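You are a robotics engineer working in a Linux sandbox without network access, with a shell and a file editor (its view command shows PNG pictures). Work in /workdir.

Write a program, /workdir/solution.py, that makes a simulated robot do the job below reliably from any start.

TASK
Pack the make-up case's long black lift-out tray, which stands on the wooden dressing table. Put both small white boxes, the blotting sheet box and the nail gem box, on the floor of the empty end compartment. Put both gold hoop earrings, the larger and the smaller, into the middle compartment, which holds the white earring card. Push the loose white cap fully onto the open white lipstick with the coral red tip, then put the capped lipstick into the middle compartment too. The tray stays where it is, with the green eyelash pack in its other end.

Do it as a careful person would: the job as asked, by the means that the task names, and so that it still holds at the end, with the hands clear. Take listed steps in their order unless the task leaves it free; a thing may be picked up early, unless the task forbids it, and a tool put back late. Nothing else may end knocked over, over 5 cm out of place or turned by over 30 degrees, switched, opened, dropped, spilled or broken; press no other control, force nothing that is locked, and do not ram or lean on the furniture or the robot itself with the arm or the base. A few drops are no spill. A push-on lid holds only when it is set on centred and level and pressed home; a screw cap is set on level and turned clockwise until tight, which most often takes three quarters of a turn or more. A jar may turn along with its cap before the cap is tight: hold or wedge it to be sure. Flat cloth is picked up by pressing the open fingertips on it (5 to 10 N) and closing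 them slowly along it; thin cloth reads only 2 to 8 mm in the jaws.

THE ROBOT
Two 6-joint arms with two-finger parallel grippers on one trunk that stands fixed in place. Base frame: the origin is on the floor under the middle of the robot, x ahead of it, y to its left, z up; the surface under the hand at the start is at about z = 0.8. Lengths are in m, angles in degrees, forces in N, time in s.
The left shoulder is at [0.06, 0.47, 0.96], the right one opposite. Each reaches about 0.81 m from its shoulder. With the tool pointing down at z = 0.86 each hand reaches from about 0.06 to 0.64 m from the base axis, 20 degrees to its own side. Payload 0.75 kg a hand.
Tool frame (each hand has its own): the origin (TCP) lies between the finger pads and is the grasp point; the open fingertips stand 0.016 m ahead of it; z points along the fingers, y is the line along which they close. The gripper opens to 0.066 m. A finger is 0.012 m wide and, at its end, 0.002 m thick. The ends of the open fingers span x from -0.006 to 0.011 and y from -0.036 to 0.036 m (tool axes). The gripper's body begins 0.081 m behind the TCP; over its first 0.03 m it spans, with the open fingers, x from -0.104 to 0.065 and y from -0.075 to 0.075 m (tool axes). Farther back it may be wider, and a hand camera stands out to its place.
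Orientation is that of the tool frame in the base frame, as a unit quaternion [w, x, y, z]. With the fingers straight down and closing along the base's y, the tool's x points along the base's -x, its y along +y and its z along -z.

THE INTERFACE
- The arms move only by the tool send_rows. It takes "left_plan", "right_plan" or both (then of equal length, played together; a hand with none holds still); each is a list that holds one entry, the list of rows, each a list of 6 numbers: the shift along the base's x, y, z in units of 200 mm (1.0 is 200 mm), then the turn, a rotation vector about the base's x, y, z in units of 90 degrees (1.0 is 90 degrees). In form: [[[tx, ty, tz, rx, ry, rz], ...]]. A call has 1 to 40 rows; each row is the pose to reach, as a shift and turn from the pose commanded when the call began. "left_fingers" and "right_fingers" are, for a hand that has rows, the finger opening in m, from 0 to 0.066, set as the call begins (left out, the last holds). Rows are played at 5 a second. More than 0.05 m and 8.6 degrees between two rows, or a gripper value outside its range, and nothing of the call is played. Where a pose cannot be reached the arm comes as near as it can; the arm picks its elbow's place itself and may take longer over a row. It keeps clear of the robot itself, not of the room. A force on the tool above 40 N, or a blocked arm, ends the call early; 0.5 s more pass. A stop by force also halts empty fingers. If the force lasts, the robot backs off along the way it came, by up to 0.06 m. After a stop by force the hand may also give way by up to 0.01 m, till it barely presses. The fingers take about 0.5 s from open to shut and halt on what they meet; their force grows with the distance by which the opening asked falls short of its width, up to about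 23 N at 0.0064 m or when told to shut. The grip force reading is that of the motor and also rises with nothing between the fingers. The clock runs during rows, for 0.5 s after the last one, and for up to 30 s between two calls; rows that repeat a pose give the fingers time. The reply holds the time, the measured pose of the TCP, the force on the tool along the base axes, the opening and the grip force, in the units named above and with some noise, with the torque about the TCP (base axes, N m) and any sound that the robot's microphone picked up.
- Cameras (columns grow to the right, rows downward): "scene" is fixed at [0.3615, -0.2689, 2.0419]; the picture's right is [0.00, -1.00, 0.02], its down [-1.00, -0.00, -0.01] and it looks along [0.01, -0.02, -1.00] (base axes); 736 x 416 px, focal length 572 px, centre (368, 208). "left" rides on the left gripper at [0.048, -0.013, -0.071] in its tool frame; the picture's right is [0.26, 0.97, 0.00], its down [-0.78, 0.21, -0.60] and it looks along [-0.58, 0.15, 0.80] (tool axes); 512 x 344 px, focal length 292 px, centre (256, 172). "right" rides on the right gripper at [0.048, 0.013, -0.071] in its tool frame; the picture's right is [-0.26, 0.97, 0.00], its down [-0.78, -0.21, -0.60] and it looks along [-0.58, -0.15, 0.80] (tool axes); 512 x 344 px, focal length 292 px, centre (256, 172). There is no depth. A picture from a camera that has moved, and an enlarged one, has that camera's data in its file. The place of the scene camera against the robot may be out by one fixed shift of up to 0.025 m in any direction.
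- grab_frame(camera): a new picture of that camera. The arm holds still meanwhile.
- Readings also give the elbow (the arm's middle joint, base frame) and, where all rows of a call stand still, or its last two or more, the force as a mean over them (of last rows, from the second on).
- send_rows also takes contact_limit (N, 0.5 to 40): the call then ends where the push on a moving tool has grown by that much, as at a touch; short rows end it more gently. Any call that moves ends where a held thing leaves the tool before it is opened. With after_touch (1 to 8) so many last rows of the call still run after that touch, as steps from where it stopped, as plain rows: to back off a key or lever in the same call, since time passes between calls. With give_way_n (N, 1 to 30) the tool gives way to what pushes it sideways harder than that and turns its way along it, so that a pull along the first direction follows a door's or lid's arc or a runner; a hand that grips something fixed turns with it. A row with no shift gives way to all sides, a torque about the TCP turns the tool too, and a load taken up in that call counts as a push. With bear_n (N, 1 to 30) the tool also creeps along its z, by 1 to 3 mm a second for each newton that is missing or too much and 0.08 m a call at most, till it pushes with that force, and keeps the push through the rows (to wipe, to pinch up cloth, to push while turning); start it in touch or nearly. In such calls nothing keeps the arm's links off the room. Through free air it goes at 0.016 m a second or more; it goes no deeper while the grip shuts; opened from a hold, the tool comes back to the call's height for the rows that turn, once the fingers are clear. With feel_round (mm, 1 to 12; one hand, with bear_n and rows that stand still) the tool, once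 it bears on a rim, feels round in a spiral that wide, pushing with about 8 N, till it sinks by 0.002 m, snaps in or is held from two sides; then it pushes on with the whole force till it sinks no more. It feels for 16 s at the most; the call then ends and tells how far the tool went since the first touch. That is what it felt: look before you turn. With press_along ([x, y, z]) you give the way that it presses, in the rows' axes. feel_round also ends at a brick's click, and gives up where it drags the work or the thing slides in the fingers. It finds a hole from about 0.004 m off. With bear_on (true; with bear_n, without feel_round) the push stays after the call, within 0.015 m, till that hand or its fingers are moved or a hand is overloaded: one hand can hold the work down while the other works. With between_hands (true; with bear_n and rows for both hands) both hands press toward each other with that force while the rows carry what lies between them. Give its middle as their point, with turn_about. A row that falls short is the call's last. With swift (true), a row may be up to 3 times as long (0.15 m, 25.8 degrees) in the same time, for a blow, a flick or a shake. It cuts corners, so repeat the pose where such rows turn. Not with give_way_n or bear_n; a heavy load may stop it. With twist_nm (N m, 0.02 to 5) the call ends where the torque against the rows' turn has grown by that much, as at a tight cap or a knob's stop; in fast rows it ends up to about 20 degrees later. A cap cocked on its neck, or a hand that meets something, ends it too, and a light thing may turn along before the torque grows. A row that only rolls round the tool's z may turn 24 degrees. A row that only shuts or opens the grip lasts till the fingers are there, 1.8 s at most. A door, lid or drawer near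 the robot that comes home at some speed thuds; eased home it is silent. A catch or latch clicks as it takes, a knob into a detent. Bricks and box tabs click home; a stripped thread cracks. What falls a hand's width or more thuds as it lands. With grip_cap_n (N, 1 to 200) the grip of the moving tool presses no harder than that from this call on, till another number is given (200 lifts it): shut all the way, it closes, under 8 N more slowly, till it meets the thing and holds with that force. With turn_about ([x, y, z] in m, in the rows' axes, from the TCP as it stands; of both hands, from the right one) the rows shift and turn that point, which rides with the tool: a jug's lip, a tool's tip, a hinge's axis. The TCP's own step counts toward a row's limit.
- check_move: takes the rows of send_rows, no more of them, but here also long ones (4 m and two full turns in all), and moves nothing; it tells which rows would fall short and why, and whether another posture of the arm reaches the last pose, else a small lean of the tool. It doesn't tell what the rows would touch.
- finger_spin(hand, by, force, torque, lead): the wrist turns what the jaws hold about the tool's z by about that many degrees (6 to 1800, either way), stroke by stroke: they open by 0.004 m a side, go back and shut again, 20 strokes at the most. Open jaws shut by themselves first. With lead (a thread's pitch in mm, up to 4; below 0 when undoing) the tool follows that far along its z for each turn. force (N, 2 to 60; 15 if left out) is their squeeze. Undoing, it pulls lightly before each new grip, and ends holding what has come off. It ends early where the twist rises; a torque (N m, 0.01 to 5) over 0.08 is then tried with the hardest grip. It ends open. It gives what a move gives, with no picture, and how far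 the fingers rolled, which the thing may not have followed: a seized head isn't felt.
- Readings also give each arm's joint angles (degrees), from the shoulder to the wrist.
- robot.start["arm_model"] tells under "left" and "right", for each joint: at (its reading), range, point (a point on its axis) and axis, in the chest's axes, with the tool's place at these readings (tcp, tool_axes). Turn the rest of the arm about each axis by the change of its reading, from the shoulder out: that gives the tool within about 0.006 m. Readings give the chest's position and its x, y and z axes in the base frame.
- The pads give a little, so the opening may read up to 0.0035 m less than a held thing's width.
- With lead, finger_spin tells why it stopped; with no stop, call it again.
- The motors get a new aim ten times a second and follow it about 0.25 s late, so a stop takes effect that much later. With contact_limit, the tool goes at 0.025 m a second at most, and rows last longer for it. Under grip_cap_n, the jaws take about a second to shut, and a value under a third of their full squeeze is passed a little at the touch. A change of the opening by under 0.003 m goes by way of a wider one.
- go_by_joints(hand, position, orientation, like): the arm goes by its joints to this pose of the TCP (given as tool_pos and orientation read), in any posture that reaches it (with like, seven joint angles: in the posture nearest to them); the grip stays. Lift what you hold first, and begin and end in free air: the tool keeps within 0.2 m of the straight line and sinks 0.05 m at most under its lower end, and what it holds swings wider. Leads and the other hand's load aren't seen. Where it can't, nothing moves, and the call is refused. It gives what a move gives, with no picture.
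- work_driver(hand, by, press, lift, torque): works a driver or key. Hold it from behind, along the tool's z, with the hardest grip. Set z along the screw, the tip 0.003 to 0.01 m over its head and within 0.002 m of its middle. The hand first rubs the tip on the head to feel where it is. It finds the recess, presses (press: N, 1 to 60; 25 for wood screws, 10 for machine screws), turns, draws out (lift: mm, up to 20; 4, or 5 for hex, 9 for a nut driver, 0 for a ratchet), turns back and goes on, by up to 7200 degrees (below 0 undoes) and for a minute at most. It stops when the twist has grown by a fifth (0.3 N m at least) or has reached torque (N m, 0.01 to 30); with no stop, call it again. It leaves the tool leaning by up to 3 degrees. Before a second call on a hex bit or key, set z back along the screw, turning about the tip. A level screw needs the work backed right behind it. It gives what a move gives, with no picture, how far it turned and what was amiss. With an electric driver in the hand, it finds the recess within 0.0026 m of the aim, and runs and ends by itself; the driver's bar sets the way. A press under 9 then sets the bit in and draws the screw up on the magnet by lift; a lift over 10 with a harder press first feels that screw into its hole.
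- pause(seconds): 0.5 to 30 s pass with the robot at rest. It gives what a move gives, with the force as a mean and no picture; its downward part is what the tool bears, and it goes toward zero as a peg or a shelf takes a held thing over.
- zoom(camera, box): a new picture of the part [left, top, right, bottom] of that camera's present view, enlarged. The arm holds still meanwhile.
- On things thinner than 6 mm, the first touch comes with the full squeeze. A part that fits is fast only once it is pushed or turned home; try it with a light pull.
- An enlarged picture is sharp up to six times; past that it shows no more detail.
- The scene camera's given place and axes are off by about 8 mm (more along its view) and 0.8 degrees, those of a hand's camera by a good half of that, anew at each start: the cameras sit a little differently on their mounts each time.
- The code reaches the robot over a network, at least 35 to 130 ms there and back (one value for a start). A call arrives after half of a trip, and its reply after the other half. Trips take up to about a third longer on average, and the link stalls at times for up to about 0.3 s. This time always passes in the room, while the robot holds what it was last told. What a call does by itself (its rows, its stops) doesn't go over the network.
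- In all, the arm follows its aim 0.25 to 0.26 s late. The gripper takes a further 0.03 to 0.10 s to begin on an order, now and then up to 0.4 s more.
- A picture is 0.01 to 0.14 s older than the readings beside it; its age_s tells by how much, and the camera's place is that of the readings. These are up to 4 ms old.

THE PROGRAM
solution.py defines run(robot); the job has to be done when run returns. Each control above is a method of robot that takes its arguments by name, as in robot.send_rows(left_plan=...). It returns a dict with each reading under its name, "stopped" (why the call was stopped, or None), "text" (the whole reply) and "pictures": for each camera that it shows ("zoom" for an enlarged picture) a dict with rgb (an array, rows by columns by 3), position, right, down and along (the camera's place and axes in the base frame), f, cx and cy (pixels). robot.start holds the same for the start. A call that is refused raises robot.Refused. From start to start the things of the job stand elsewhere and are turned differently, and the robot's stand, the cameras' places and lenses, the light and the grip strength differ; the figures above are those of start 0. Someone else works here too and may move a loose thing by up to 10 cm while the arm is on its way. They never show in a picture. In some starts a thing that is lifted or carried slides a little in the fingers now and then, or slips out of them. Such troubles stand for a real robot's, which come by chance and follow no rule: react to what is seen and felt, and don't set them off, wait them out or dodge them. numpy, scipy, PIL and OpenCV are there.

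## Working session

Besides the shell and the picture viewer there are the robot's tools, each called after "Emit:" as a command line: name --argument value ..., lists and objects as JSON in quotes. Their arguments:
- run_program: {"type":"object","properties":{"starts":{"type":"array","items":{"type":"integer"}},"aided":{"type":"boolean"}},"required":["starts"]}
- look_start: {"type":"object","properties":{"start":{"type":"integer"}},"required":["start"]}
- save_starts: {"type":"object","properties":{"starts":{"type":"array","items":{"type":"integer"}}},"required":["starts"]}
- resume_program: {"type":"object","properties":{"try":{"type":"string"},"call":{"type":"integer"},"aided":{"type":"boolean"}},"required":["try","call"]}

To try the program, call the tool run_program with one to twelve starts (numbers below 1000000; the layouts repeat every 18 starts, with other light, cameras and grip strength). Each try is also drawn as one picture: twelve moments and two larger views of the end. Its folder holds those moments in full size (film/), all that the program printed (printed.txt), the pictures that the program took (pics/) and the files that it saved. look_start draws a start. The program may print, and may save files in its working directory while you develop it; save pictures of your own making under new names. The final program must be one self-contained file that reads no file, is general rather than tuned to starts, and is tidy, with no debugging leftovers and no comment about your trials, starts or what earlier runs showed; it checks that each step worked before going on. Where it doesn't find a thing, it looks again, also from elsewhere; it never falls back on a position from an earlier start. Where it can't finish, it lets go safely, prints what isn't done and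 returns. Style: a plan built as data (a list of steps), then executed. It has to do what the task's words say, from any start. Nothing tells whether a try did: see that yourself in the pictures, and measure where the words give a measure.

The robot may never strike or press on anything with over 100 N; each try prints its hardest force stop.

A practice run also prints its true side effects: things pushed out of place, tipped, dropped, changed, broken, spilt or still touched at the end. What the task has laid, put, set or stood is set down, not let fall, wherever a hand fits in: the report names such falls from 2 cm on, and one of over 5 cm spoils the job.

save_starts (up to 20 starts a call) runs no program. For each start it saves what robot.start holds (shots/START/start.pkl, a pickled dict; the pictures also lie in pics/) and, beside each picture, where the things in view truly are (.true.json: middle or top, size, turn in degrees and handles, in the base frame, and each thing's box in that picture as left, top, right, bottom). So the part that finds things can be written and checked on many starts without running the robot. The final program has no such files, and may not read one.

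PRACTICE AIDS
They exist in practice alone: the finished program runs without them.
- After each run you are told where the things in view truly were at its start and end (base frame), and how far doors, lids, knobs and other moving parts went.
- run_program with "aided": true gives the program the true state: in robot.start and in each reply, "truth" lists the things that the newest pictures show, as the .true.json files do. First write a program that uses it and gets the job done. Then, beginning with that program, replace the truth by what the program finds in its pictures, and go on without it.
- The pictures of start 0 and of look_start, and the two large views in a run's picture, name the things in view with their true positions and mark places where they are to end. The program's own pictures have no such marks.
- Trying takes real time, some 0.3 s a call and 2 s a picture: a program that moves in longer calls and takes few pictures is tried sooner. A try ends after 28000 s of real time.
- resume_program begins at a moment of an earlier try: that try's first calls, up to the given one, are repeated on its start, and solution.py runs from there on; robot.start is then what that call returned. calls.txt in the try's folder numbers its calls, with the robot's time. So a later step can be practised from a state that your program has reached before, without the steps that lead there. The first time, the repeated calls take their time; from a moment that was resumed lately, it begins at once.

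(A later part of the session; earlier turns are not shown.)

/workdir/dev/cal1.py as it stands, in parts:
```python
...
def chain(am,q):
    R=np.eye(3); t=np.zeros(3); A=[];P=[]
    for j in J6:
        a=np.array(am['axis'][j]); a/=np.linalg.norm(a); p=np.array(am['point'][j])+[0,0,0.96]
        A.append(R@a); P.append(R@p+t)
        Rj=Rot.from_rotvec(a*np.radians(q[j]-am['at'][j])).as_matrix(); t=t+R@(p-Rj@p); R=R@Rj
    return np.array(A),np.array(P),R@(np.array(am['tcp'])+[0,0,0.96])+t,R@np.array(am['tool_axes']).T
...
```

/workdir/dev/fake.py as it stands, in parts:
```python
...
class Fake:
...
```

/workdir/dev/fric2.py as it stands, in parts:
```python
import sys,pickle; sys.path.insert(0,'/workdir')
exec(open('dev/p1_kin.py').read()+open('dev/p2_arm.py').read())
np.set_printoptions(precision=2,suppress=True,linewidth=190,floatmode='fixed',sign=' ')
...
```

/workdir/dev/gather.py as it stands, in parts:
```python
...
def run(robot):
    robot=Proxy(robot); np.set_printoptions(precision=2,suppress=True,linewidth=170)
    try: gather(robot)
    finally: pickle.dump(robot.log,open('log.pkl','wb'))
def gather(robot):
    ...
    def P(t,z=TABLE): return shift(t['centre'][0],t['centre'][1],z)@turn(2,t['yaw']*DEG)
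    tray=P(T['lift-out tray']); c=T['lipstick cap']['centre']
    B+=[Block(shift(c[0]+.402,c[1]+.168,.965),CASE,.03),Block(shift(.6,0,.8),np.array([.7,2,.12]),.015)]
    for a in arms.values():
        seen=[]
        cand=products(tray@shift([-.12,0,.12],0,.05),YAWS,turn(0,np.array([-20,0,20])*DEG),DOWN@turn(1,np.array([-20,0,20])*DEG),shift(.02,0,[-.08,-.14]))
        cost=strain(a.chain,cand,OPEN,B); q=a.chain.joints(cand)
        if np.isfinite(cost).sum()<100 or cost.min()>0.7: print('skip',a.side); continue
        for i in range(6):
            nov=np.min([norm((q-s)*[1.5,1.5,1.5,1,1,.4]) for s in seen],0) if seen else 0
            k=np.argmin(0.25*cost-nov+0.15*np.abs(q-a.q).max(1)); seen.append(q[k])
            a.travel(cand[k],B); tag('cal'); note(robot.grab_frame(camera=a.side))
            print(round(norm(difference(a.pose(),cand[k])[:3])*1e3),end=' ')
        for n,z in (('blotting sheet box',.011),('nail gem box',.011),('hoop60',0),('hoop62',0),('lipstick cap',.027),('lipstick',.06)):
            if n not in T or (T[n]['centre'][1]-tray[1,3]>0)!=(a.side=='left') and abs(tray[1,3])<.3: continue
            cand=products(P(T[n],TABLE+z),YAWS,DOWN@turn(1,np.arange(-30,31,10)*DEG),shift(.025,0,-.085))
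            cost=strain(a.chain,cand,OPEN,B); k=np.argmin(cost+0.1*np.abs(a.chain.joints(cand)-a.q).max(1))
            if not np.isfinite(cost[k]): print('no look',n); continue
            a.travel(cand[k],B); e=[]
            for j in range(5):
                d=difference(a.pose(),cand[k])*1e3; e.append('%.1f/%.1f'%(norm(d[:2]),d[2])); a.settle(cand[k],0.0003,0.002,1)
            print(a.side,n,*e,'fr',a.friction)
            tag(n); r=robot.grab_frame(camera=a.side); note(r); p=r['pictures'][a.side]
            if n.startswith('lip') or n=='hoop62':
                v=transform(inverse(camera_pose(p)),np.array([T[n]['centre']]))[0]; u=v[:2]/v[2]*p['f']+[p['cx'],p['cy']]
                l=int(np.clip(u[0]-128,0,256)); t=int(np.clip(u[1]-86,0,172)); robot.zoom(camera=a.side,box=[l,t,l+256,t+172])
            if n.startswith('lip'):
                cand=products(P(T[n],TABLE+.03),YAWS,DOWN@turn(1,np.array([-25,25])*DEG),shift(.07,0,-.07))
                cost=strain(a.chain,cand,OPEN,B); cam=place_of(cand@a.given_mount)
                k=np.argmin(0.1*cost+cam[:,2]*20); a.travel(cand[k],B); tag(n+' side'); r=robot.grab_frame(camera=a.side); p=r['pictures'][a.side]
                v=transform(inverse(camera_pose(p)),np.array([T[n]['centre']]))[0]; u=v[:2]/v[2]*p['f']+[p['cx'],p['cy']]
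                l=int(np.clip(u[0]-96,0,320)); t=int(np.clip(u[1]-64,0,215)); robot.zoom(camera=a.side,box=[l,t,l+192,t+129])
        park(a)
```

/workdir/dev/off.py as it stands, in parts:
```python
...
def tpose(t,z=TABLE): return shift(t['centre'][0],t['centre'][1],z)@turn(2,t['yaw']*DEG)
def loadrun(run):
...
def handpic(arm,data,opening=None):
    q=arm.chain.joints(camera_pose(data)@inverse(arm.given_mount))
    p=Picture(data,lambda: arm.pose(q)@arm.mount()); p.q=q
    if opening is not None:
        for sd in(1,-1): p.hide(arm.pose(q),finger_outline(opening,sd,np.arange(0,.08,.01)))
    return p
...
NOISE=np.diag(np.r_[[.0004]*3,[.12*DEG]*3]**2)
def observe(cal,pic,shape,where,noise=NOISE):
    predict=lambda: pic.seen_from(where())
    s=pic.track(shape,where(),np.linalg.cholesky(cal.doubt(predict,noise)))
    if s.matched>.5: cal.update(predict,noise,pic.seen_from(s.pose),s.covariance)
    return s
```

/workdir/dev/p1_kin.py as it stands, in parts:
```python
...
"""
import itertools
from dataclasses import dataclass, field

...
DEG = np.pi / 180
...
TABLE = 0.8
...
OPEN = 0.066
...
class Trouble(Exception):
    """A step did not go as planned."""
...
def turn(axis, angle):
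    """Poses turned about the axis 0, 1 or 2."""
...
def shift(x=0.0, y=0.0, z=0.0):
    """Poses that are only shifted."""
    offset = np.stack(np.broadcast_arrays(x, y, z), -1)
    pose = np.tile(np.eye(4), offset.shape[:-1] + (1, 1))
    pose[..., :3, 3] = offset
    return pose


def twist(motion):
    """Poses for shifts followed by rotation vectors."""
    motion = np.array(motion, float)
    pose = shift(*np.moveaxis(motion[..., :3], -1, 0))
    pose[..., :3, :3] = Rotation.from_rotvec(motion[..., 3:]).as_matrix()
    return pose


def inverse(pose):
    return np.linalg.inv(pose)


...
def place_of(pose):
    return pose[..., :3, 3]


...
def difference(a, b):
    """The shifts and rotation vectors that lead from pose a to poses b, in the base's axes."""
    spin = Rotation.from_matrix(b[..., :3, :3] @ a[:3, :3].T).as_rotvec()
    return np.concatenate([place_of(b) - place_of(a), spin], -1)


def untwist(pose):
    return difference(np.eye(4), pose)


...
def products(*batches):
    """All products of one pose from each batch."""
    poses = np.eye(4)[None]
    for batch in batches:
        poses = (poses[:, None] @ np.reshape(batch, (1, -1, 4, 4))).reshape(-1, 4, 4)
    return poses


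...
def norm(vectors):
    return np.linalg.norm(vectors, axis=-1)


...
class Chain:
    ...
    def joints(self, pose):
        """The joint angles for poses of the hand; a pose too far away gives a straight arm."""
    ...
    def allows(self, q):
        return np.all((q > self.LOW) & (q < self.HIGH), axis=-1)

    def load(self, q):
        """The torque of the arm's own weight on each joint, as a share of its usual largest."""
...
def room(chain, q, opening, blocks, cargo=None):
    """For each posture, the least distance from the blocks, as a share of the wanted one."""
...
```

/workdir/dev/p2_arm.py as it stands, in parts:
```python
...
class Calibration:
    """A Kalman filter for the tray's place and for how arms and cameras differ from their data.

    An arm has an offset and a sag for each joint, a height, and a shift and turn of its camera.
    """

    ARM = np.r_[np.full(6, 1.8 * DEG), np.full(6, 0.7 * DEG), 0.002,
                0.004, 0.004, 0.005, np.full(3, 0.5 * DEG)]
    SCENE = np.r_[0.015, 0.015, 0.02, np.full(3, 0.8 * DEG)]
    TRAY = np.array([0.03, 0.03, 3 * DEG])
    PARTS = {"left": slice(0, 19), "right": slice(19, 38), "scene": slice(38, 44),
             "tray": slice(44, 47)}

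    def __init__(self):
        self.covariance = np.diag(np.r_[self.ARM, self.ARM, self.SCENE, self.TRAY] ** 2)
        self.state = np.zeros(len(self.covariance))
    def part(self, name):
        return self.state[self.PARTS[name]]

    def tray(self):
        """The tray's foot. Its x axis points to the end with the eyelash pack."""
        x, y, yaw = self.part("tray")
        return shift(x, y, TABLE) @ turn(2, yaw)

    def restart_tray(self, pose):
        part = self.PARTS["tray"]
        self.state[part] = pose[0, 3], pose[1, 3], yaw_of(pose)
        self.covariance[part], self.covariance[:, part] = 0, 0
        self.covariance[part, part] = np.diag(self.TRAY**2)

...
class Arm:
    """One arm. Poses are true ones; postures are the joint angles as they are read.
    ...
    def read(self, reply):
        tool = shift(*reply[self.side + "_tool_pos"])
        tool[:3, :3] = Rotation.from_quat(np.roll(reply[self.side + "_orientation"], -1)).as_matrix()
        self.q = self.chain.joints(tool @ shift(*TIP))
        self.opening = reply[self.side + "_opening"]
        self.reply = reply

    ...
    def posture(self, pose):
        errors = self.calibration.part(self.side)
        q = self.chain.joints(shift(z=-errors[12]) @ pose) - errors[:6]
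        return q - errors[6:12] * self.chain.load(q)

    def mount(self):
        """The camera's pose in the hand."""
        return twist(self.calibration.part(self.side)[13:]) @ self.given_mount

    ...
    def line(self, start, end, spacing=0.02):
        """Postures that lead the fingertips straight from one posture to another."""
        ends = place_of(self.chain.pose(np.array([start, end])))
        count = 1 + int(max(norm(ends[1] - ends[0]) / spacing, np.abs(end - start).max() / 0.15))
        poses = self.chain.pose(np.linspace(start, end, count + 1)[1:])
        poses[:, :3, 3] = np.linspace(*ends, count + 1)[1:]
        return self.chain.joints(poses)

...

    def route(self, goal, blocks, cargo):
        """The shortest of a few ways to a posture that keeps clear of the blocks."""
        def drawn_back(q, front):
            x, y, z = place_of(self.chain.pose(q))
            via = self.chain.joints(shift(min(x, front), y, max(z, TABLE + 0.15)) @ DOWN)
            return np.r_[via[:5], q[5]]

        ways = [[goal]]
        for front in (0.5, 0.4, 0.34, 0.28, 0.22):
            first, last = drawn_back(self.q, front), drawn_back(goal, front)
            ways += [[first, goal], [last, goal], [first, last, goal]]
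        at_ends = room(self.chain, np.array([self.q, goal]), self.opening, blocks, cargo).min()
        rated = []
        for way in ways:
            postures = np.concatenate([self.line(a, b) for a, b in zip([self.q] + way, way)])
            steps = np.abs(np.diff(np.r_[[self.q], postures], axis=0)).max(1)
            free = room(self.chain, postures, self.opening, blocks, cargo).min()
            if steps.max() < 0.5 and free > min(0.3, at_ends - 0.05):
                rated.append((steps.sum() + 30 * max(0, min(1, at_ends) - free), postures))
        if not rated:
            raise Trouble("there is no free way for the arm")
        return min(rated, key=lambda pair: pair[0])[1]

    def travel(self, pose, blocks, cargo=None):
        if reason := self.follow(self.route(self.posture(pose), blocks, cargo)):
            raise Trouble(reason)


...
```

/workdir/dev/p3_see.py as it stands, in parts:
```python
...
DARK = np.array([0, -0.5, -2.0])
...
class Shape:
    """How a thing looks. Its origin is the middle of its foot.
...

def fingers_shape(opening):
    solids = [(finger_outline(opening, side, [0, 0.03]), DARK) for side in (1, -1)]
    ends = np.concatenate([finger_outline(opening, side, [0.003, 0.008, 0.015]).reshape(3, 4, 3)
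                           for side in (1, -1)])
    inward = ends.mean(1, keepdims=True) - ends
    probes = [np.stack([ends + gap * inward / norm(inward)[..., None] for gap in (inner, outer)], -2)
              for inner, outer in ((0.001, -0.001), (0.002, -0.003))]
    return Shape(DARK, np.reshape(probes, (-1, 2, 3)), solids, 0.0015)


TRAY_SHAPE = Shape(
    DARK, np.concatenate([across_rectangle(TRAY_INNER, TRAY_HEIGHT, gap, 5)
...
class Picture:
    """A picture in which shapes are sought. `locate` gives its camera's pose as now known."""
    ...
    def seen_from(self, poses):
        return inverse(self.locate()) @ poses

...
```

View /tmp/m1.png

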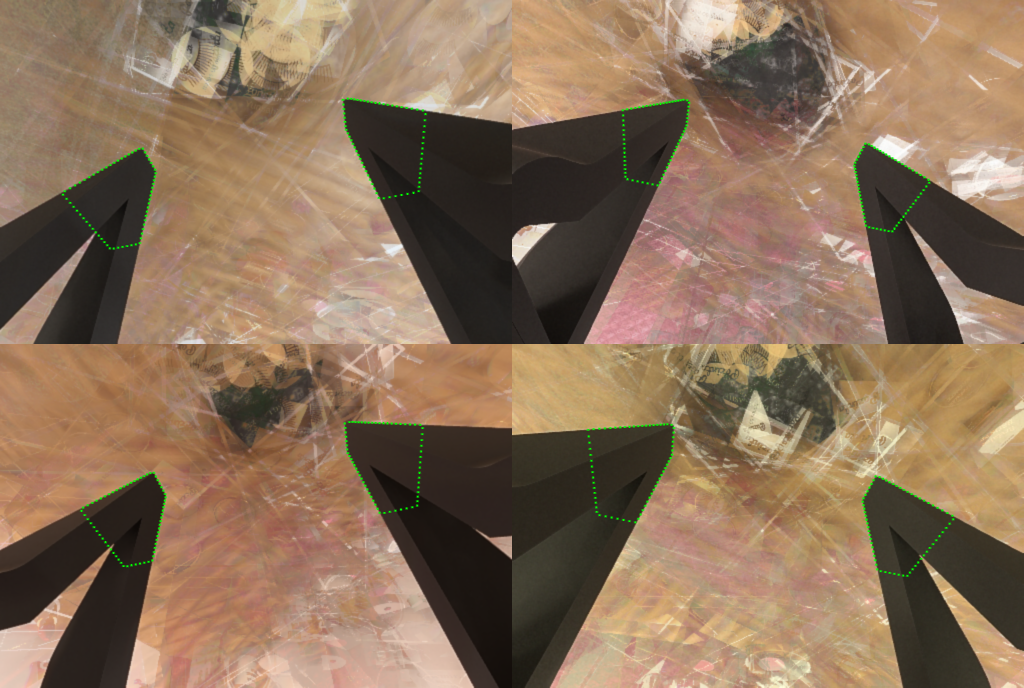

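```bash
cd /workdir && python3 - <<'EOF'
s=open('dev/p2_arm.py').read()
a=s.index('    def route('); b=s.index('    def travel(')
s=s[:a]+'''    def retreats(self, q):
        """Postures with the hand drawn up, back and aside from a posture."""
        pose, waist = self.chain.pose(q), shift(*self.chain.shoulder)
        reach = place_of(pose)[:2] - self.chain.shoulder[:2]
        back = -np.outer([0, 0.07, 0.15, 0.25], reach / norm(reach))
        rise = max(0.0, TABLE + 0.14 - pose[2, 3])
        swings = waist @ turn(2, np.array([0, -14, 14]) * DEG) @ inverse(waist)
        postures = self.chain.joints(products(swings, shift(*back.T, rise), pose))
        return [q] + list(postures[self.chain.allows(postures)])

    def route(self, goal, blocks, cargo):
        """The shortest of many ways to a posture that keeps clear of the blocks."""
        @functools.cache
        def leg(start, end):
            postures = self.line(np.array(start), np.array(end))
            smooth = np.abs(np.diff(np.r_[[start], postures], axis=0)).max() < 0.4
            free = room(self.chain, postures, self.opening, blocks, cargo).min()
            return postures, free if smooth else -np.inf

        wanted = min(1, room(self.chain, np.array([self.q, goal]), self.opening, blocks, cargo).min())
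        ways = [np.array([self.q, first, last, goal])
                for first in self.retreats(self.q) for last in self.retreats(goal)]
        best, most = None, min(0.3, wanted - 0.1)
        for way in sorted(ways, key=lambda way: norm(np.diff(way, axis=0)).sum()):
            legs = [leg(tuple(a), tuple(b)) for a, b in zip(way, way[1:]) if (a != b).any()]
            free = min(free for _, free in legs)
            if free > most:
                best, most = np.concatenate([postures for postures, _ in legs]), free
            if most > wanted - 0.05:
                break
        if best is None:
            raise Trouble("there is no free way for the arm")
        return best

'''+s[b:]
s=s.replace("return twist(self.calibration.part(self.side)[13:]) @ self.given_mount","return self.given_mount @ twist(self.calibration.part(self.side)[13:])")
s=s.replace("0.004, 0.004, 0.005, np.full(3, 0.5 * DEG)]","np.full(3, 0.005), np.full(3, 0.5 * DEG)]")
open('dev/p2_arm.py','w').write(s)
s=open('dev/p1_kin.py').read()
s=s.replace("import itertools\n","import functools\nimport itertools\n")
open('dev/p1_kin.py','w').write(s)
s=open('dev/p3_see.py').read()
a=s.index('def fingers_shape('); b=s.index('TRAY_SHAPE = ')
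s=s[:a]+'''def finger_body(opening, side, lengths):
    """A finger's four edges as the hand camera sees them, at these lengths from its end."""
    end = np.array([[-0.0047, 0.0016], [-0.0047, 0], [0.0053, 0], [0.0053, 0.0016]])
    growth = np.array([[-0.34, 0.42], [-0.34, 0.08], [0.2, 0.08], [0.2, 0.42]])
    return np.concatenate([np.c_[(end + d * growth + [0, opening / 2]) * [1, side], np.full(4, 0.0005 - d)]
                           for d in lengths])


def fingers_shape(opening):
    rings = np.array([finger_body(opening, side, [d]) for side in (1, -1) for d in (0.002, 0.008, 0.02)])
    outward = np.sign(rings - rings.mean(1, keepdims=True)) * [1, 0, 0]
    probes = [np.stack([rings - gap * outward, rings + gap * outward], -2)[:, [0, 2]]
              for gap in (0.001, 0.002, 0.004)]
    solids = [(finger_body(opening, side, [0, 0.03]), DARK) for side in (1, -1)]
    return Shape(DARK, np.reshape(probes, (-1, 2, 3)), solids, 0.002)


'''+s[b:]
open('dev/p3_see.py','w').write(s)
s=open('dev/gather.py').read()
s=s.replace("for i in range(6):","for i in range(20):").replace("for j in range(5):","for j in range(1):")
s=s.replace("            print(a.side,n,*e,'fr',a.friction)\n","").replace("if n.startswith('lip'):\n","if n=='lipstick':\n")
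open('dev/gather.py','w').write(s)
EOF
sed -i 's/p.hide(arm.pose(q),finger_outline(opening,sd,np.arange(0,.08,.01)))/p.hide(arm.pose(q),finger_body(opening,sd,[0,.06]))/' dev/off.py
cat dev/p1_kin.py dev/p2_arm.py dev/gather.py > solution.py; cd /tmp && for s in 12 17 3 15; do python3 -c "
import sys; sys.path[:0]=['/workdir','/workdir/dev']
import solution,fake
solution.run(fake.Fake($s))" 2>&1 | tail -1; done
```

```text
5 9 8 16 15 2 13 6 5 17 8 10 2 18 4 3 13 1 18 3 6 3 2 7 12 6 9 1 3 9 11 8 5 8 6 17 11 3 6 3 6 2 1 6 15 1 16 15 1 19 13 13 0 16 15 16 21 6 4 17 2 3 4 6 6 19 4 7 5 3 3 4 6 6 4 3 2 13 14 3 5 3 3 4 9 13 6 0 5 5 12 12 10 4 6 1 9 9 9 8 3 8 8 13 17 1 12 14 1 12 13 5 7 2 16 20 26 25 17 12 KeyError: 'lipstick cap'
```

Emit:
run_program --starts '[30,35]' --aided true

```text
start 30: the program ran to its end; ended at 144 s after 117 calls; force stops 0; side effects: none; picture: runs/010_start30/film.png
truly, at the start (base frame, m): blotting sheet box middle [0.372, 0.252, 0.811], turned -60.0 degrees; lift-out tray card compartment top [0.375, 0.031, 0.803], turned -94.0 degrees; nail gem box middle [0.479, 0.189, 0.811], turned 33.0 degrees; hoop earring middle [0.645, -0.345, 0.802], turned -28.0 degrees; lift-out tray jewellery compartment top [0.367, -0.088, 0.803], turned -94.0 degrees; hoop earring middle [0.527, 0.074, 0.802], turned -61.0 degrees; lipstick middle [0.315, -0.385, 0.833], turned -59.0 degrees; lipstick cap middle [0.32, -0.3, 0.823], turned -90.0 degrees; lift-out tray middle [0.367, -0.088, 0.826], turned -94.0 degrees; false eyelash pack middle [0.359, -0.207, 0.812], turned -92.0 degrees; make-up case plain lid middle [0.722, -0.229, 1.139], turned to -0.0 degrees (shut 0.0, open 92.0); make-up case left latch middle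 [0.582, -0.134, 1.267], turned to -0.0 degrees (shut 0.0, open 120.0); earring card middle [0.395, -0.09, 0.803], turned -80.0 degrees; bronzer compact lid middle [0.59, 0.2, 0.813], turned to -0.0 degrees (shut 0.0, open 120.0); make-up case upper handle-side tray middle [0.722, -0.068, 1.045], slid to 0.0 (shut 0.0, open 0.115); bronzer compact middle [0.59, 0.2, 0.804], turned -90.0 degrees
truly, at the end (base frame, m): blotting sheet box middle [0.372, 0.252, 0.811], turned -60.0 degrees; lift-out tray card compartment top [0.375, 0.031, 0.803], turned -94.0 degrees; nail gem box middle [0.479, 0.189, 0.811], turned 33.0 degrees; hoop earring middle [0.645, -0.345, 0.802], turned -28.0 degrees; lift-out tray jewellery compartment top [0.367, -0.088, 0.803], turned -94.0 degrees; hoop earring middle [0.527, 0.074, 0.802], turned -61.0 degrees; lipstick middle [0.315, -0.385, 0.833], turned -59.0 degrees; lipstick cap middle [0.32, -0.3, 0.823], turned -90.0 degrees; false eyelash pack middle [0.359, -0.207, 0.812], turned -92.0 degrees; lift-out tray middle [0.367, -0.088, 0.826], turned -94.0 degrees; earring card middle [0.395, -0.09, 0.803], turned -80.0 degrees
truly, parts that move: make-up case plain lid turns from 0 (shut) to 92 (open) degrees: -0 at the start, -0 to -0 on the way, -0 at the end; make-up case left latch turns from 0 (shut) to 120 (open) degrees: -0 at the start, -0 to -0 on the way, -0 at the end; bronzer compact lid turns from 0 (shut) to 120 (open) degrees: -0 at the start, -0 to -0 on the way, -0 at the end; make-up case upper handle-side tray slides from 0 (shut) to 115 (open) mm: 0 at the start, 0 to 0 on the way, 0 at the end; make-up case handle lid turns from 0 (shut) to 92 (open) degrees: -0 at the start, -0 to -0 on the way, -0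 at the end
4 3 1 2 2 1 2 3 1 1 1 1 1 1 1 1 1 2 1 1 2 3 2 0 2 1 0 1 2 2 2 1 2 2 3 3 1 1 4 3

start 35: the program ran to its end; ended at 152 s after 120 calls; force stops 0; side effects: none; picture: runs/010_start35/film.png
truly, at the start (base frame, m): blotting sheet box middle [0.258, 0.141, 0.811], turned -180.0 degrees; lift-out tray card compartment top [0.358, -0.024, 0.803], turned -91.0 degrees; nail gem box middle [0.384, 0.14, 0.811], turned -16.0 degrees; hoop earring middle [0.492, -0.526, 0.802], turned -76.0 degrees; lift-out tray jewellery compartment top [0.356, -0.143, 0.803], turned -91.0 degrees; hoop earring middle [0.513, 0.022, 0.802], turned -126.0 degrees; lipstick middle [0.309, -0.39, 0.833], turned -76.0 degrees; lift-out tray middle [0.356, -0.143, 0.826], turned -91.0 degrees; make-up case left latch middle [0.532, -0.184, 1.267], turned to -0.0 degrees (shut 0.0, open 120.0); eyeshadow palette lid middle [0.606, -0.242, 1.052], turned to -0.0 degrees (shut 0.0, open 120.0); earring card middle [0.384, -0.143, 0.803], turned -77.0 degrees; lipstick cap middle [0.27, -0.35, 0.823], turned -90.0 degrees; false eyelash pack middle [0.354, -0.262, 0.812], turned -89.0 degrees; make-up case plain lid middle [0.672, -0.279, 1.139], turned to -0.0 degrees (shut 0.0, open 92.0); bronzer compact lid middle [0.54, 0.15, 0.813], turned to -0.0 degrees (shut 0.0, open 120.0); make-up case upper plain-side tray middle [0.672, -0.243, 1.045], slid to 0.0 (shut 0.0, open 0.115)
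truly, at the end (base frame, m): blotting sheet box middle [0.258, 0.141, 0.811], turned -180.0 degrees; lift-out tray card compartment top [0.358, -0.024, 0.803], turned -91.0 degrees; nail gem box middle [0.384, 0.14, 0.811], turned -16.0 degrees; hoop earring middle [0.492, -0.526, 0.802], turned -76.0 degrees; lift-out tray jewellery compartment top [0.356, -0.143, 0.803], turned -91.0 degrees; hoop earring middle [0.513, 0.022, 0.802], turned -126.0 degrees; lipstick middle [0.309, -0.39, 0.833], turned -76.0 degrees; lipstick cap middle [0.27, -0.35, 0.823], turned -90.0 degrees; lift-out tray middle [0.356, -0.143, 0.826], turned -91.0 degrees; false eyelash pack middle [0.354, -0.262, 0.812], turned -89.0 degrees; earring card middle [0.384, -0.143, 0.803], turned -77.0 degrees
truly, parts that move: make-up case left latch turns from 0 (shut) to 120 (open) degrees: -0 at the start, -0 to -0 on the way, -0 at the end; eyeshadow palette lid turns from 0 (shut) to 120 (open) degrees: -0 at the start, -0 to -0 on the way, -0 at the end; make-up case plain lid turns from 0 (shut) to 92 (open) degrees: -0 at the start, -0 to -0 on the way, -0 at the end; bronzer compact lid turns from 0 (shut) to 120 (open) degrees: -0 at the start, -0 to -0 on the way, -0 at the end; make-up case upper plain-side tray slides from 0 (shut) to 115 (open) mm: 0 at the start, 0 to 0 on the way, 0 at the end; make-up case handle lid turns from 0 (shut) to 92 (open) degrees: -0 at the start, -0 to -0 on the way, -0 at the end
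2 1 1 1 2 1 3 2 1 3 3 2 2 3 2 2 1 2 3 2 5 2 0 1 2 1 2 3 2 3 1 2 4 3 1 2 2 2 1 1
```

```bash
cd /workdir/dev && cat > t_cal2.py <<'EOF'
from off import *
# per-view relative poses with information, then batch fits of several error models
def views(run,h):
    R,T,P=loadrun(run); cal=Calibration(); a=Arm(R,h,cal); tt=tpose(T['lift-out tray']); cal.restart_tray(tt); cal.covariance[44:,44:]*=1e-3
    D=[p[3] for p in P if p[1]==h and p[0] in('cal','') and not p[2]]
    if len(D)<6: return None
    pic=Picture(dict(D[0],rgb=np.max([d['rgb'] for d in D[:6]],0)),a.mount); s=observe(cal,pic,fingers_shape(OPEN),lambda:np.eye(4),NOISE/16); F=(pic.seen_from(s.pose),s.covariance)
    print(run,h,'fingers %.2f'%s.matched,cal.part(h)[13:]*1e3,end=' | '); V=[]
    for d in D:
        pic=handpic(a,d,OPEN); b=inverse(cal.tray())@a.pose(pic.q); s=observe(cal,pic,TRAY_SHAPE,cal.tray,NOISE*9); e=difference(b,inverse(cal.tray())@a.pose(pic.q)); print('%.0f'%(norm(e[:3])*1e3),end=' ')
        s=pic.fit(TRAY_SHAPE,cal.tray(),np.diag([.01]*3+[.03]*3))
        if s.matched>.7: V.append((pic.q,pic.seen_from(s.pose),s.covariance))
    print(); return a,tt,F,V,cal
if __name__=='__main__':
  out={}
  for run in sys.argv[1:]:
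    for h in('left','right'):
        v=views(run,h)
        if v: a,tt,F,V,cal=v; out[run,h]=(a.chain,a.given_mount,tt,F,V,cal.part(h).copy())
  pickle.dump(out,open('/tmp/views.pkl','wb'))
EOF
python3 t_cal2.py 010_start30 010_start35 003_start0 003_start11 003_start14
cat > t_cal3.py <<'EOF'
from off import *
out=pickle.load(open('/tmp/views.pkl','rb'))
for key,(c,gm,tt,F,V,x0) in out.items():
    Q=np.array([v[0] for v in V]); LD=np.array([c.load(q) for q in Q]); SG=np.sign(np.diff(np.r_[Q[:1],Q],axis=0)); W=[np.linalg.cholesky(inverse(v[2]+NOISE/9)).T for v in V]; WF=np.linalg.cholesky(inverse(F[1]+NOISE/16)).T
    line=''
    for mode in('base','scale','sin','back','links','tilt'):
        def res(x,split=False):
            e=x[19:]; q=Q+x[:6]+x[6:12]*LD; base=shift(z=x[12]); tip=np.eye(4); import copy; cc=copy.copy(c)
            if mode=='scale': q=q+e[:6]*(Q-Q.mean(0))
            if mode=='sin': q=q+e[:6]*np.sin(Q)+e[6:12]*np.cos(Q)
            if mode=='back': q=q+e[:6]*SG
            if mode=='links': cc.upper+=e[0]*.3; cc.fore+=e[1]*.3; tip=twist(np.r_[e[2:5]*.3,e[5:8]])
            if mode=='tilt': base=base@twist(np.r_[e[:3]*.5,e[3:6]])
            m=gm@twist(x[13:19]); cam=base@cc.pose(q)@tip@m
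            r=[w@untwist(inverse(inverse(k)@tt)@v[1]) for k,v,w in zip(cam,V,W)]
            if split: return r
            return np.r_[np.concatenate(r),WF@untwist(m@F[0]),x[:19]/Calibration.ARM,e/.02]
        r=least_squares(res,np.r_[x0,np.zeros(12)],x_scale='jac',max_nfev=8); line+=' %s %.0f'%(mode,2*r.cost)
        if mode=='base': xb=r.x; rb=norm(np.array(res(r.x,True)))
    print(key,len(V),line); print('    ',xb[:12]/DEG,xb[12:19]*1e3)
EOF
python3 t_cal3.py
```

```text
010_start30 left fingers 0.63 [  3.92  -3.32  18.26   3.61 -16.5    7.46] | 13 4 3 5 2 1 0 1 1 1 1 1 1 0 0 0 0 0 0 0 
010_start30 right fingers 0.50 [0. 0. 0. 0. 0. 0.] | 13 3 5 1 1 2 1 1 1 1 2 0 1 1 0 0 0 0 0 0 
010_start35 left fingers 0.65 [-2.98  4.25  0.56 13.21 -3.07 -7.08] | 7 2 3 2 1 0 0 0 0 1 0 0 0 0 0 0 0 1 0 0 
010_start35 right fingers 0.69 [-6.02 -2.55  7.55  9.95  3.6   0.63] | 10 4 3 1 1 1 3 0 1 0 0 0 0 1 0 0 0 0 0 0 
003_start0 right fingers 0.32 [0. 0. 0. 0. 0. 0.] | 6 2 1 3 1 0 1 1 0 0 0 0 0 0 0 0 
003_start11 left fingers 0.33 [0. 0. 0. 0. 0. 0.] | 12 8 3 1 3 1 2 1 0 0 0 0 0 0 0 2 
003_start11 right fingers 0.54 [ -1.4    2.63   7.04   8.35   9.33 -11.96] | 5 1 2 1 2 0 1 1 1 0 1 1 0 1 0 0 
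003_start14 left fingers 0.67 [-1.08  3.06  3.21 -0.94 -0.19 -3.05] | 3 3 1 1 1 4 1 1 0 0 1 0 0 1 0 0 
003_start14 right fingers 0.46 [0. 0. 0. 0. 0. 0.] | 8 6 2 1 1 1 1 2 1 0 2 0 0 0 1 0 
('010_start30', 'left') 20  base 6983 scale 6383 sin 5934 back 6759 links 1685 tilt 6131
     [ 2.31 -6.39 -0.51 -3.73  2.44  2.74 -0.    1.87  1.84  2.01  1.56 -0.59] [ -9.19   3.66  -8.33  33.27  16.37 -28.01   3.68]
('010_start30', 'right') 20  base 2769 scale 2419 sin 2213 back 2705 links 2318 tilt 2065
     [-0.71 -1.85  0.67  3.45 -1.68 -0.61  0.    1.05  0.19  0.29  0.24  0.83] [-0.28  2.63 -1.84 -1.89 -3.4  -2.06 -3.93]
('010_start35', 'left') 20  base 3333 scale 2724 sin 2604 back 3186 links 1706 tilt 3279
     [-1.17  1.58 -1.18  3.53 -0.71 -2.69 -0.   -1.15  0.76 -0.39  0.19  0.04] [-3.05 -5.55  6.13  0.58 19.39 11.99 -7.67]
('010_start35', 'right') 20  base 4508 scale 3917 sin 3830 back 4150 links 2121 tilt 3278
     [ 1.87 -0.22 -1.14 -3.67 -1.4  -0.5  -0.    0.78  1.49  0.64  0.12  0.45] [10.96 -9.75 -6.31 13.31 11.01 18.   11.38]
('003_start0', 'right') 16  base 383 scale 348 sin 323 back 362 links 207 tilt 235
     [ 0.45  0.53 -0.1  -0.85  0.01 -1.16 -0.    0.86 -0.14  0.07  0.41  0.35] [ 6.37  3.12 -3.95  7.99  3.54  2.13  8.08]
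('003_start11', 'left') 16  base 874 scale 806 sin 746 back 851 links 692 tilt 738
     [-0.53  1.39 -1.62  1.47  1.21 -0.02  0.   -0.71  0.17  0.38  0.72  0.83] [  3.88   0.35   1.01  -3.9   10.57 -11.95 -12.35]
('003_start11', 'right') 16  base 1857 scale 1573 sin 1484 back 1506 links 626 tilt 1220
     [ 0.5  -1.76  1.7  -1.27 -0.51  3.19  0.    0.57 -0.4   0.29  0.78  1.42] [  4.69  -2.33   5.52  12.13  28.3   24.89 -19.66]
('003_start14', 'left') 16  base 1125 scale 1002 sin 916 back 1063 links 910 tilt 950
     [-0.23 -0.95  2.09  0.73 -0.17 -0.38  0.    0.29 -1.7  -0.08  0.29 -0.29] [-1.73 -2.05  6.61  6.09  8.    0.99 -4.14]
('003_start14', 'right') 16  base 1622 scale 1469 sin 1354 back 1537 links 794 tilt 1194
     [-0.5   0.95 -4.22  0.44  1.73 -2.78  0.    0.1   3.01 -1.27 -0.73  0.17] [ -8.89   3.19   0.37  -2.45   4.94 -22.48  22.04]
```

```bash
cd /workdir; ls; ls dev runs; cat dev/p1_kin.py
```

```text
dev
pics
runs
shots
solution.py
start0
tools_truth.py
dev:
base0.py
cal0.py
cal1.py
fake.py
fric0.py
fric1.py
fric2.py
gather.py
hook0.py
off.py
p1_kin.py
p2_arm.py
p3_see.py
t_cal2.py
t_cal3.py
t_fing.py
t_plan0.py
t_see0.py
truth.py

runs:
002_start0
003_start0
003_start11
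003_start14
004_start3
005_start0
006_start5
007_start0
008_start0
009_start30
009_start7
010_start30
010_start35
"""Pack the make-up tray: two boxes, two hoop earrings and the capped lipstick.

The arms' readings are off by some millimetres and degrees, so each arm first calibrates
itself on its own fingertips and on the tray's rim. Things are found by fitting their known
shapes to the pictures, and each step is checked by eye before the next one begins.

Lengths are in m and angles in radians, unless a name or a comment says otherwise. A pose is
a 4 x 4 matrix. The pose of a hand has the tool's axes and lies between the fingertips.
"""
import functools
import itertools
from dataclasses import dataclass, field

import cv2
import numpy as np
from scipy import ndimage
from scipy.optimize import least_squares
from scipy.spatial.transform import Rotation

DEG = np.pi / 180

# ----------------------------------------------------------------------------- measures

TABLE = 0.8
TRAY_OUTER = np.array([0.356, 0.143])
TRAY_INNER = np.array([0.347, 0.134])
TRAY_HEIGHT = 0.052
TRAY_FLOOR = 0.003
DIVIDER_HEIGHT = 0.05
COMPARTMENT = np.array([0.108, 0.134])
COMPARTMENT_PITCH = 0.119
CASE = np.array([0.38, 0.278, 0.33])
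BOX = np.array([0.074, 0.05, 0.022])
HOOP_RADIUS, HOOP_WIRE = 0.0287, 0.003
CAP_RADIUS, CAP_HEIGHT = 0.0105, 0.047
LIPSTICK_RADIUS, LIPSTICK_HEIGHT = 0.011, 0.067
BASE_HEIGHT, SLEEVE_RADIUS, SLEEVE_HEIGHT = 0.027, 0.007, 0.047

OPEN = 0.066
TIP = np.array([0.0025, 0.0, 0.016])     # the middle of the fingertips, in the tool frame
FINGER_WIDTH, FINGER_END = 0.012, 0.0015
FINGER_FLARE, FINGER_TAPER = 0.36, 0.42  # growth of half width and thickness with the length


class Trouble(Exception):
    """A step did not go as planned."""


# ----------------------------------------------------------------------------- poses

def turn(axis, angle):
    """Poses turned about the axis 0, 1 or 2."""
    angle = np.asarray(angle, float)
    pose = np.tile(np.eye(4), angle.shape + (1, 1))
    i, j = (axis + 1) % 3, (axis + 2) % 3
    pose[..., i, i] = pose[..., j, j] = np.cos(angle)
    pose[..., j, i], pose[..., i, j] = np.sin(angle), -np.sin(angle)
    return pose


def shift(x=0.0, y=0.0, z=0.0):
    """Poses that are only shifted."""
    offset = np.stack(np.broadcast_arrays(x, y, z), -1)
    pose = np.tile(np.eye(4), offset.shape[:-1] + (1, 1))
    pose[..., :3, 3] = offset
    return pose


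def twist(motion):
    """Poses for shifts followed by rotation vectors."""
    motion = np.array(motion, float)
    pose = shift(*np.moveaxis(motion[..., :3], -1, 0))
    pose[..., :3, :3] = Rotation.from_rotvec(motion[..., 3:]).as_matrix()
    return pose


def inverse(pose):
    return np.linalg.inv(pose)


def transform(pose, points):
    return points @ np.swapaxes(pose[..., :3, :3], -1, -2) + pose[..., None, :3, 3]


def place_of(pose):
    return pose[..., :3, 3]


def yaw_of(pose):
    return np.arctan2(pose[1, 0], pose[0, 0])


def difference(a, b):
    """The shifts and rotation vectors that lead from pose a to poses b, in the base's axes."""
    spin = Rotation.from_matrix(b[..., :3, :3] @ a[:3, :3].T).as_rotvec()
    return np.concatenate([place_of(b) - place_of(a), spin], -1)


def untwist(pose):
    return difference(np.eye(4), pose)


def lean_of(pose):
    """The angle between the z axis and the vertical line."""
    return np.arccos(np.minimum(np.abs(pose[..., 2, 2]), 1))


def products(*batches):
    """All products of one pose from each batch."""
    poses = np.eye(4)[None]
    for batch in batches:
        poses = (poses[:, None] @ np.reshape(batch, (1, -1, 4, 4))).reshape(-1, 4, 4)
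    return poses


def grid(*values):
    """All combinations of the values, as one flat array for each."""
    return [v.ravel() for v in np.meshgrid(*values, indexing="ij")]


def norm(vectors):
    return np.linalg.norm(vectors, axis=-1)


DOWN = turn(1, np.pi)
YAWS = turn(2, np.arange(24) * 15 * DEG)


# ----------------------------------------------------------------------------- arm geometry

class Chain:
    """Waist, shoulder, elbow, forearm roll, wrist pitch and wrist roll of one arm."""

    LOW = np.array([-120, -65, 20, -75, 15, -165]) * DEG
    HIGH = np.array([120, 76, 150, 75, 120, 165]) * DEG

    def __init__(self, model, chest):
        points = np.array(model["point"])
        self.shoulder = points[1] + chest
        self.upper = norm(points[3] - points[1])
        self.fore = norm(points[5] - points[3])
        self.to_tip = shift(*TIP) @ shift(z=norm(np.array(model["tcp"]) - points[5]))

    def frames(self, q):
        """The poses of shoulder, elbow, wrist and hand."""
        shoulder = shift(*self.shoulder) @ turn(2, q[..., 0]) @ turn(1, q[..., 1])
        elbow = shoulder @ shift(z=self.upper) @ turn(1, q[..., 2]) @ turn(2, q[..., 3])
        wrist = elbow @ shift(z=self.fore) @ turn(1, q[..., 4])
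        return shoulder, elbow, wrist, wrist @ turn(2, q[..., 5]) @ self.to_tip

    def pose(self, q):
        return self.frames(q)[-1]

    def joints(self, pose):
        """The joint angles for poses of the hand; a pose too far away gives a straight arm."""
        x, y, z = np.moveaxis(place_of(pose @ inverse(self.to_tip)) - self.shoulder, -1, 0)
        out = np.hypot(x, y)
        cosine = (out**2 + z**2 - self.upper**2 - self.fore**2) / (2 * self.upper * self.fore)
        elbow = np.arccos(np.clip(cosine, -1, 1))
        shoulder = np.arctan2(out, z) - np.arctan2(self.fore * np.sin(elbow),
                                                   self.upper + self.fore * np.cos(elbow))
        waist = np.arctan2(y, x)
        rest = turn(1, -shoulder - elbow) @ turn(2, -waist) @ pose
        return np.stack([waist, shoulder, elbow,
                         np.arctan2(rest[..., 1, 2], rest[..., 0, 2]),
                         np.arccos(np.clip(rest[..., 2, 2], -1, 1)),
                         np.arctan2(rest[..., 2, 1], -rest[..., 2, 0])], -1)

    def allows(self, q):
        return np.all((q > self.LOW) & (q < self.HIGH), axis=-1)

    def load(self, q):
        """The torque of the arm's own weight on each joint, as a share of its usual largest."""
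        shoulder, elbow, wrist, hand = self.frames(q)
        hand_mass = transform(hand, np.array([[-0.02, 0, -0.13]]))[0]
        fore_mass = (place_of(elbow) + place_of(wrist)) / 2

        def torque(frame, axis, mass):
            return -np.cross(frame[:3, axis], mass - place_of(frame))[2]

        return np.array([0.0,
                         (torque(shoulder, 1, hand_mass) + torque(shoulder, 1, fore_mass)) / 0.9,
                         (torque(elbow @ turn(2, -q[3]), 1, (hand_mass + fore_mass) / 2)) / 0.25,
                         torque(elbow, 2, hand_mass) / 0.05,
                         torque(wrist, 1, hand_mass) / 0.05,
                         torque(wrist, 2, hand_mass) / 0.02])


def finger_outline(opening, side, lengths):
    """The four edges of a finger, at these lengths from its end, in the hand's frame."""
    d = np.asarray(lengths)[:, None]
    half_width = np.minimum(FINGER_WIDTH / 2 + FINGER_FLARE * d, 0.032)
    thickness = np.minimum(FINGER_END + FINGER_TAPER * d, 0.026)
    x = half_width * [1, 1, -1, -1]
    y = side * (opening / 2 + thickness * [1, 0, 0, 1] + 0.09 * d * [0, 1, 1, 0])
    return np.stack(np.broadcast_arrays(x, y, -d), -1).reshape(-1, 3)


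def hand_spheres(opening):
    """Centres and radii that cover the fingers, their rail, the cameras and the wrist."""
    lengths = np.r_[np.arange(0, 0.066, 0.005), 0.075, 0.09]
    parts = [(finger_outline(opening, side, lengths), 0.0) for side in (1, -1)]
    parts += [
        (np.stack(grid([-0.018, 0.013], np.linspace(-0.063, 0.063, 7), [-0.105]), -1), 0.017),
        (np.stack(grid([0.05], [-0.013, 0.013], [-0.1]), -1), 0.016),
        (np.stack(grid([-0.097, -0.06], [-0.01, 0.01], [-0.13]), -1), 0.028),
        (np.stack(grid([-0.005], [0.0], [-0.15, -0.18, -0.215]), -1), 0.042),
    ]
    return (np.concatenate([centres for centres, _ in parts]),
            np.concatenate([np.full(len(centres), radius) for centres, radius in parts]))


@dataclass
class Block:
    """An obstacle: a cuboid round a pose, and the distance that is wanted from it."""
    pose: np.ndarray
    size: np.ndarray
    berth: float

    def distance(self, points):
        outside = np.abs((points - place_of(self.pose)) @ self.pose[:3, :3]) - self.size / 2
        return norm(np.maximum(outside, 0)) + np.minimum(outside.max(-1), 0)

    def cuts(self, eye, points):
        """Whether the block lies between the eye and each point."""
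        eye, points = (transform(inverse(self.pose), np.atleast_2d(p)) for p in (eye, points))
        shares = [(side * self.size / 2 - eye) / (points - eye + 1e-12) for side in (1, -1)]
        enter, leave = np.minimum(*shares).max(-1), np.maximum(*shares).min(-1)
        return (enter < leave) & (enter < 0.99) & (leave > 0)


def room(chain, q, opening, blocks, cargo=None):
    """For each posture, the least distance from the blocks, as a share of the wanted one."""
    _, elbow, wrist, hand = chain.frames(q)
    centres, radii = hand_spheres(opening)
    if cargo is not None:
        centres, radii = np.r_[centres, cargo], np.r_[radii, np.zeros(len(cargo))]
    shares = np.linspace(0, 0.85, 6)[:, None]
    forearm = place_of(elbow)[:, None] * (1 - shares) + place_of(wrist)[:, None] * shares
    points = np.concatenate([transform(hand, centres), forearm], 1)
    radii = np.r_[radii, np.full(len(shares), 0.035)]
    least = np.where(radii > 0, (points[..., 2] - radii - TABLE) / 0.02, np.inf).min(1)
    for block in blocks:
        near = block.distance(place_of(hand)) < (0.55 if block.size[2] > 0.1 else 0.17)
        if near.any():
            gap = (block.distance(points[near]) - radii).min(1)
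            least[near] = np.minimum(least[near], gap / block.berth)
    return least


def strain(chain, poses, opening, blocks, lift=0.0, cargo=None):
    """How awkward it is to come down by `lift` to each pose; infinite where it can't be done."""
    q, above = chain.joints(poses), chain.joints(shift(z=lift) @ poses)
    cost = np.full(len(poses), np.inf)
    usable = chain.allows(q) & chain.allows(above) & (np.abs(q - above).max(-1) < 1.0)
    if usable.any():
        q, above = q[usable], above[usable]
        free = room(chain, q, opening, blocks, cargo)
        cost[usable] = (np.where(free < 0.3, np.inf, 6 * np.maximum(1 - free, 0) ** 2)
                        + (lean_of(poses[usable]) / (25 * DEG)) ** 2
                        + (np.maximum(38 * DEG - above[:, 2], 0) / (14 * DEG)) ** 2
                        + (np.maximum(35 * DEG - q[:, 4], 0) / (15 * DEG)) ** 2
                        + (q[:, 3] / (70 * DEG)) ** 2
                        + 0.3 * (q[:, 5] / (150 * DEG)) ** 2)
    return cost
```

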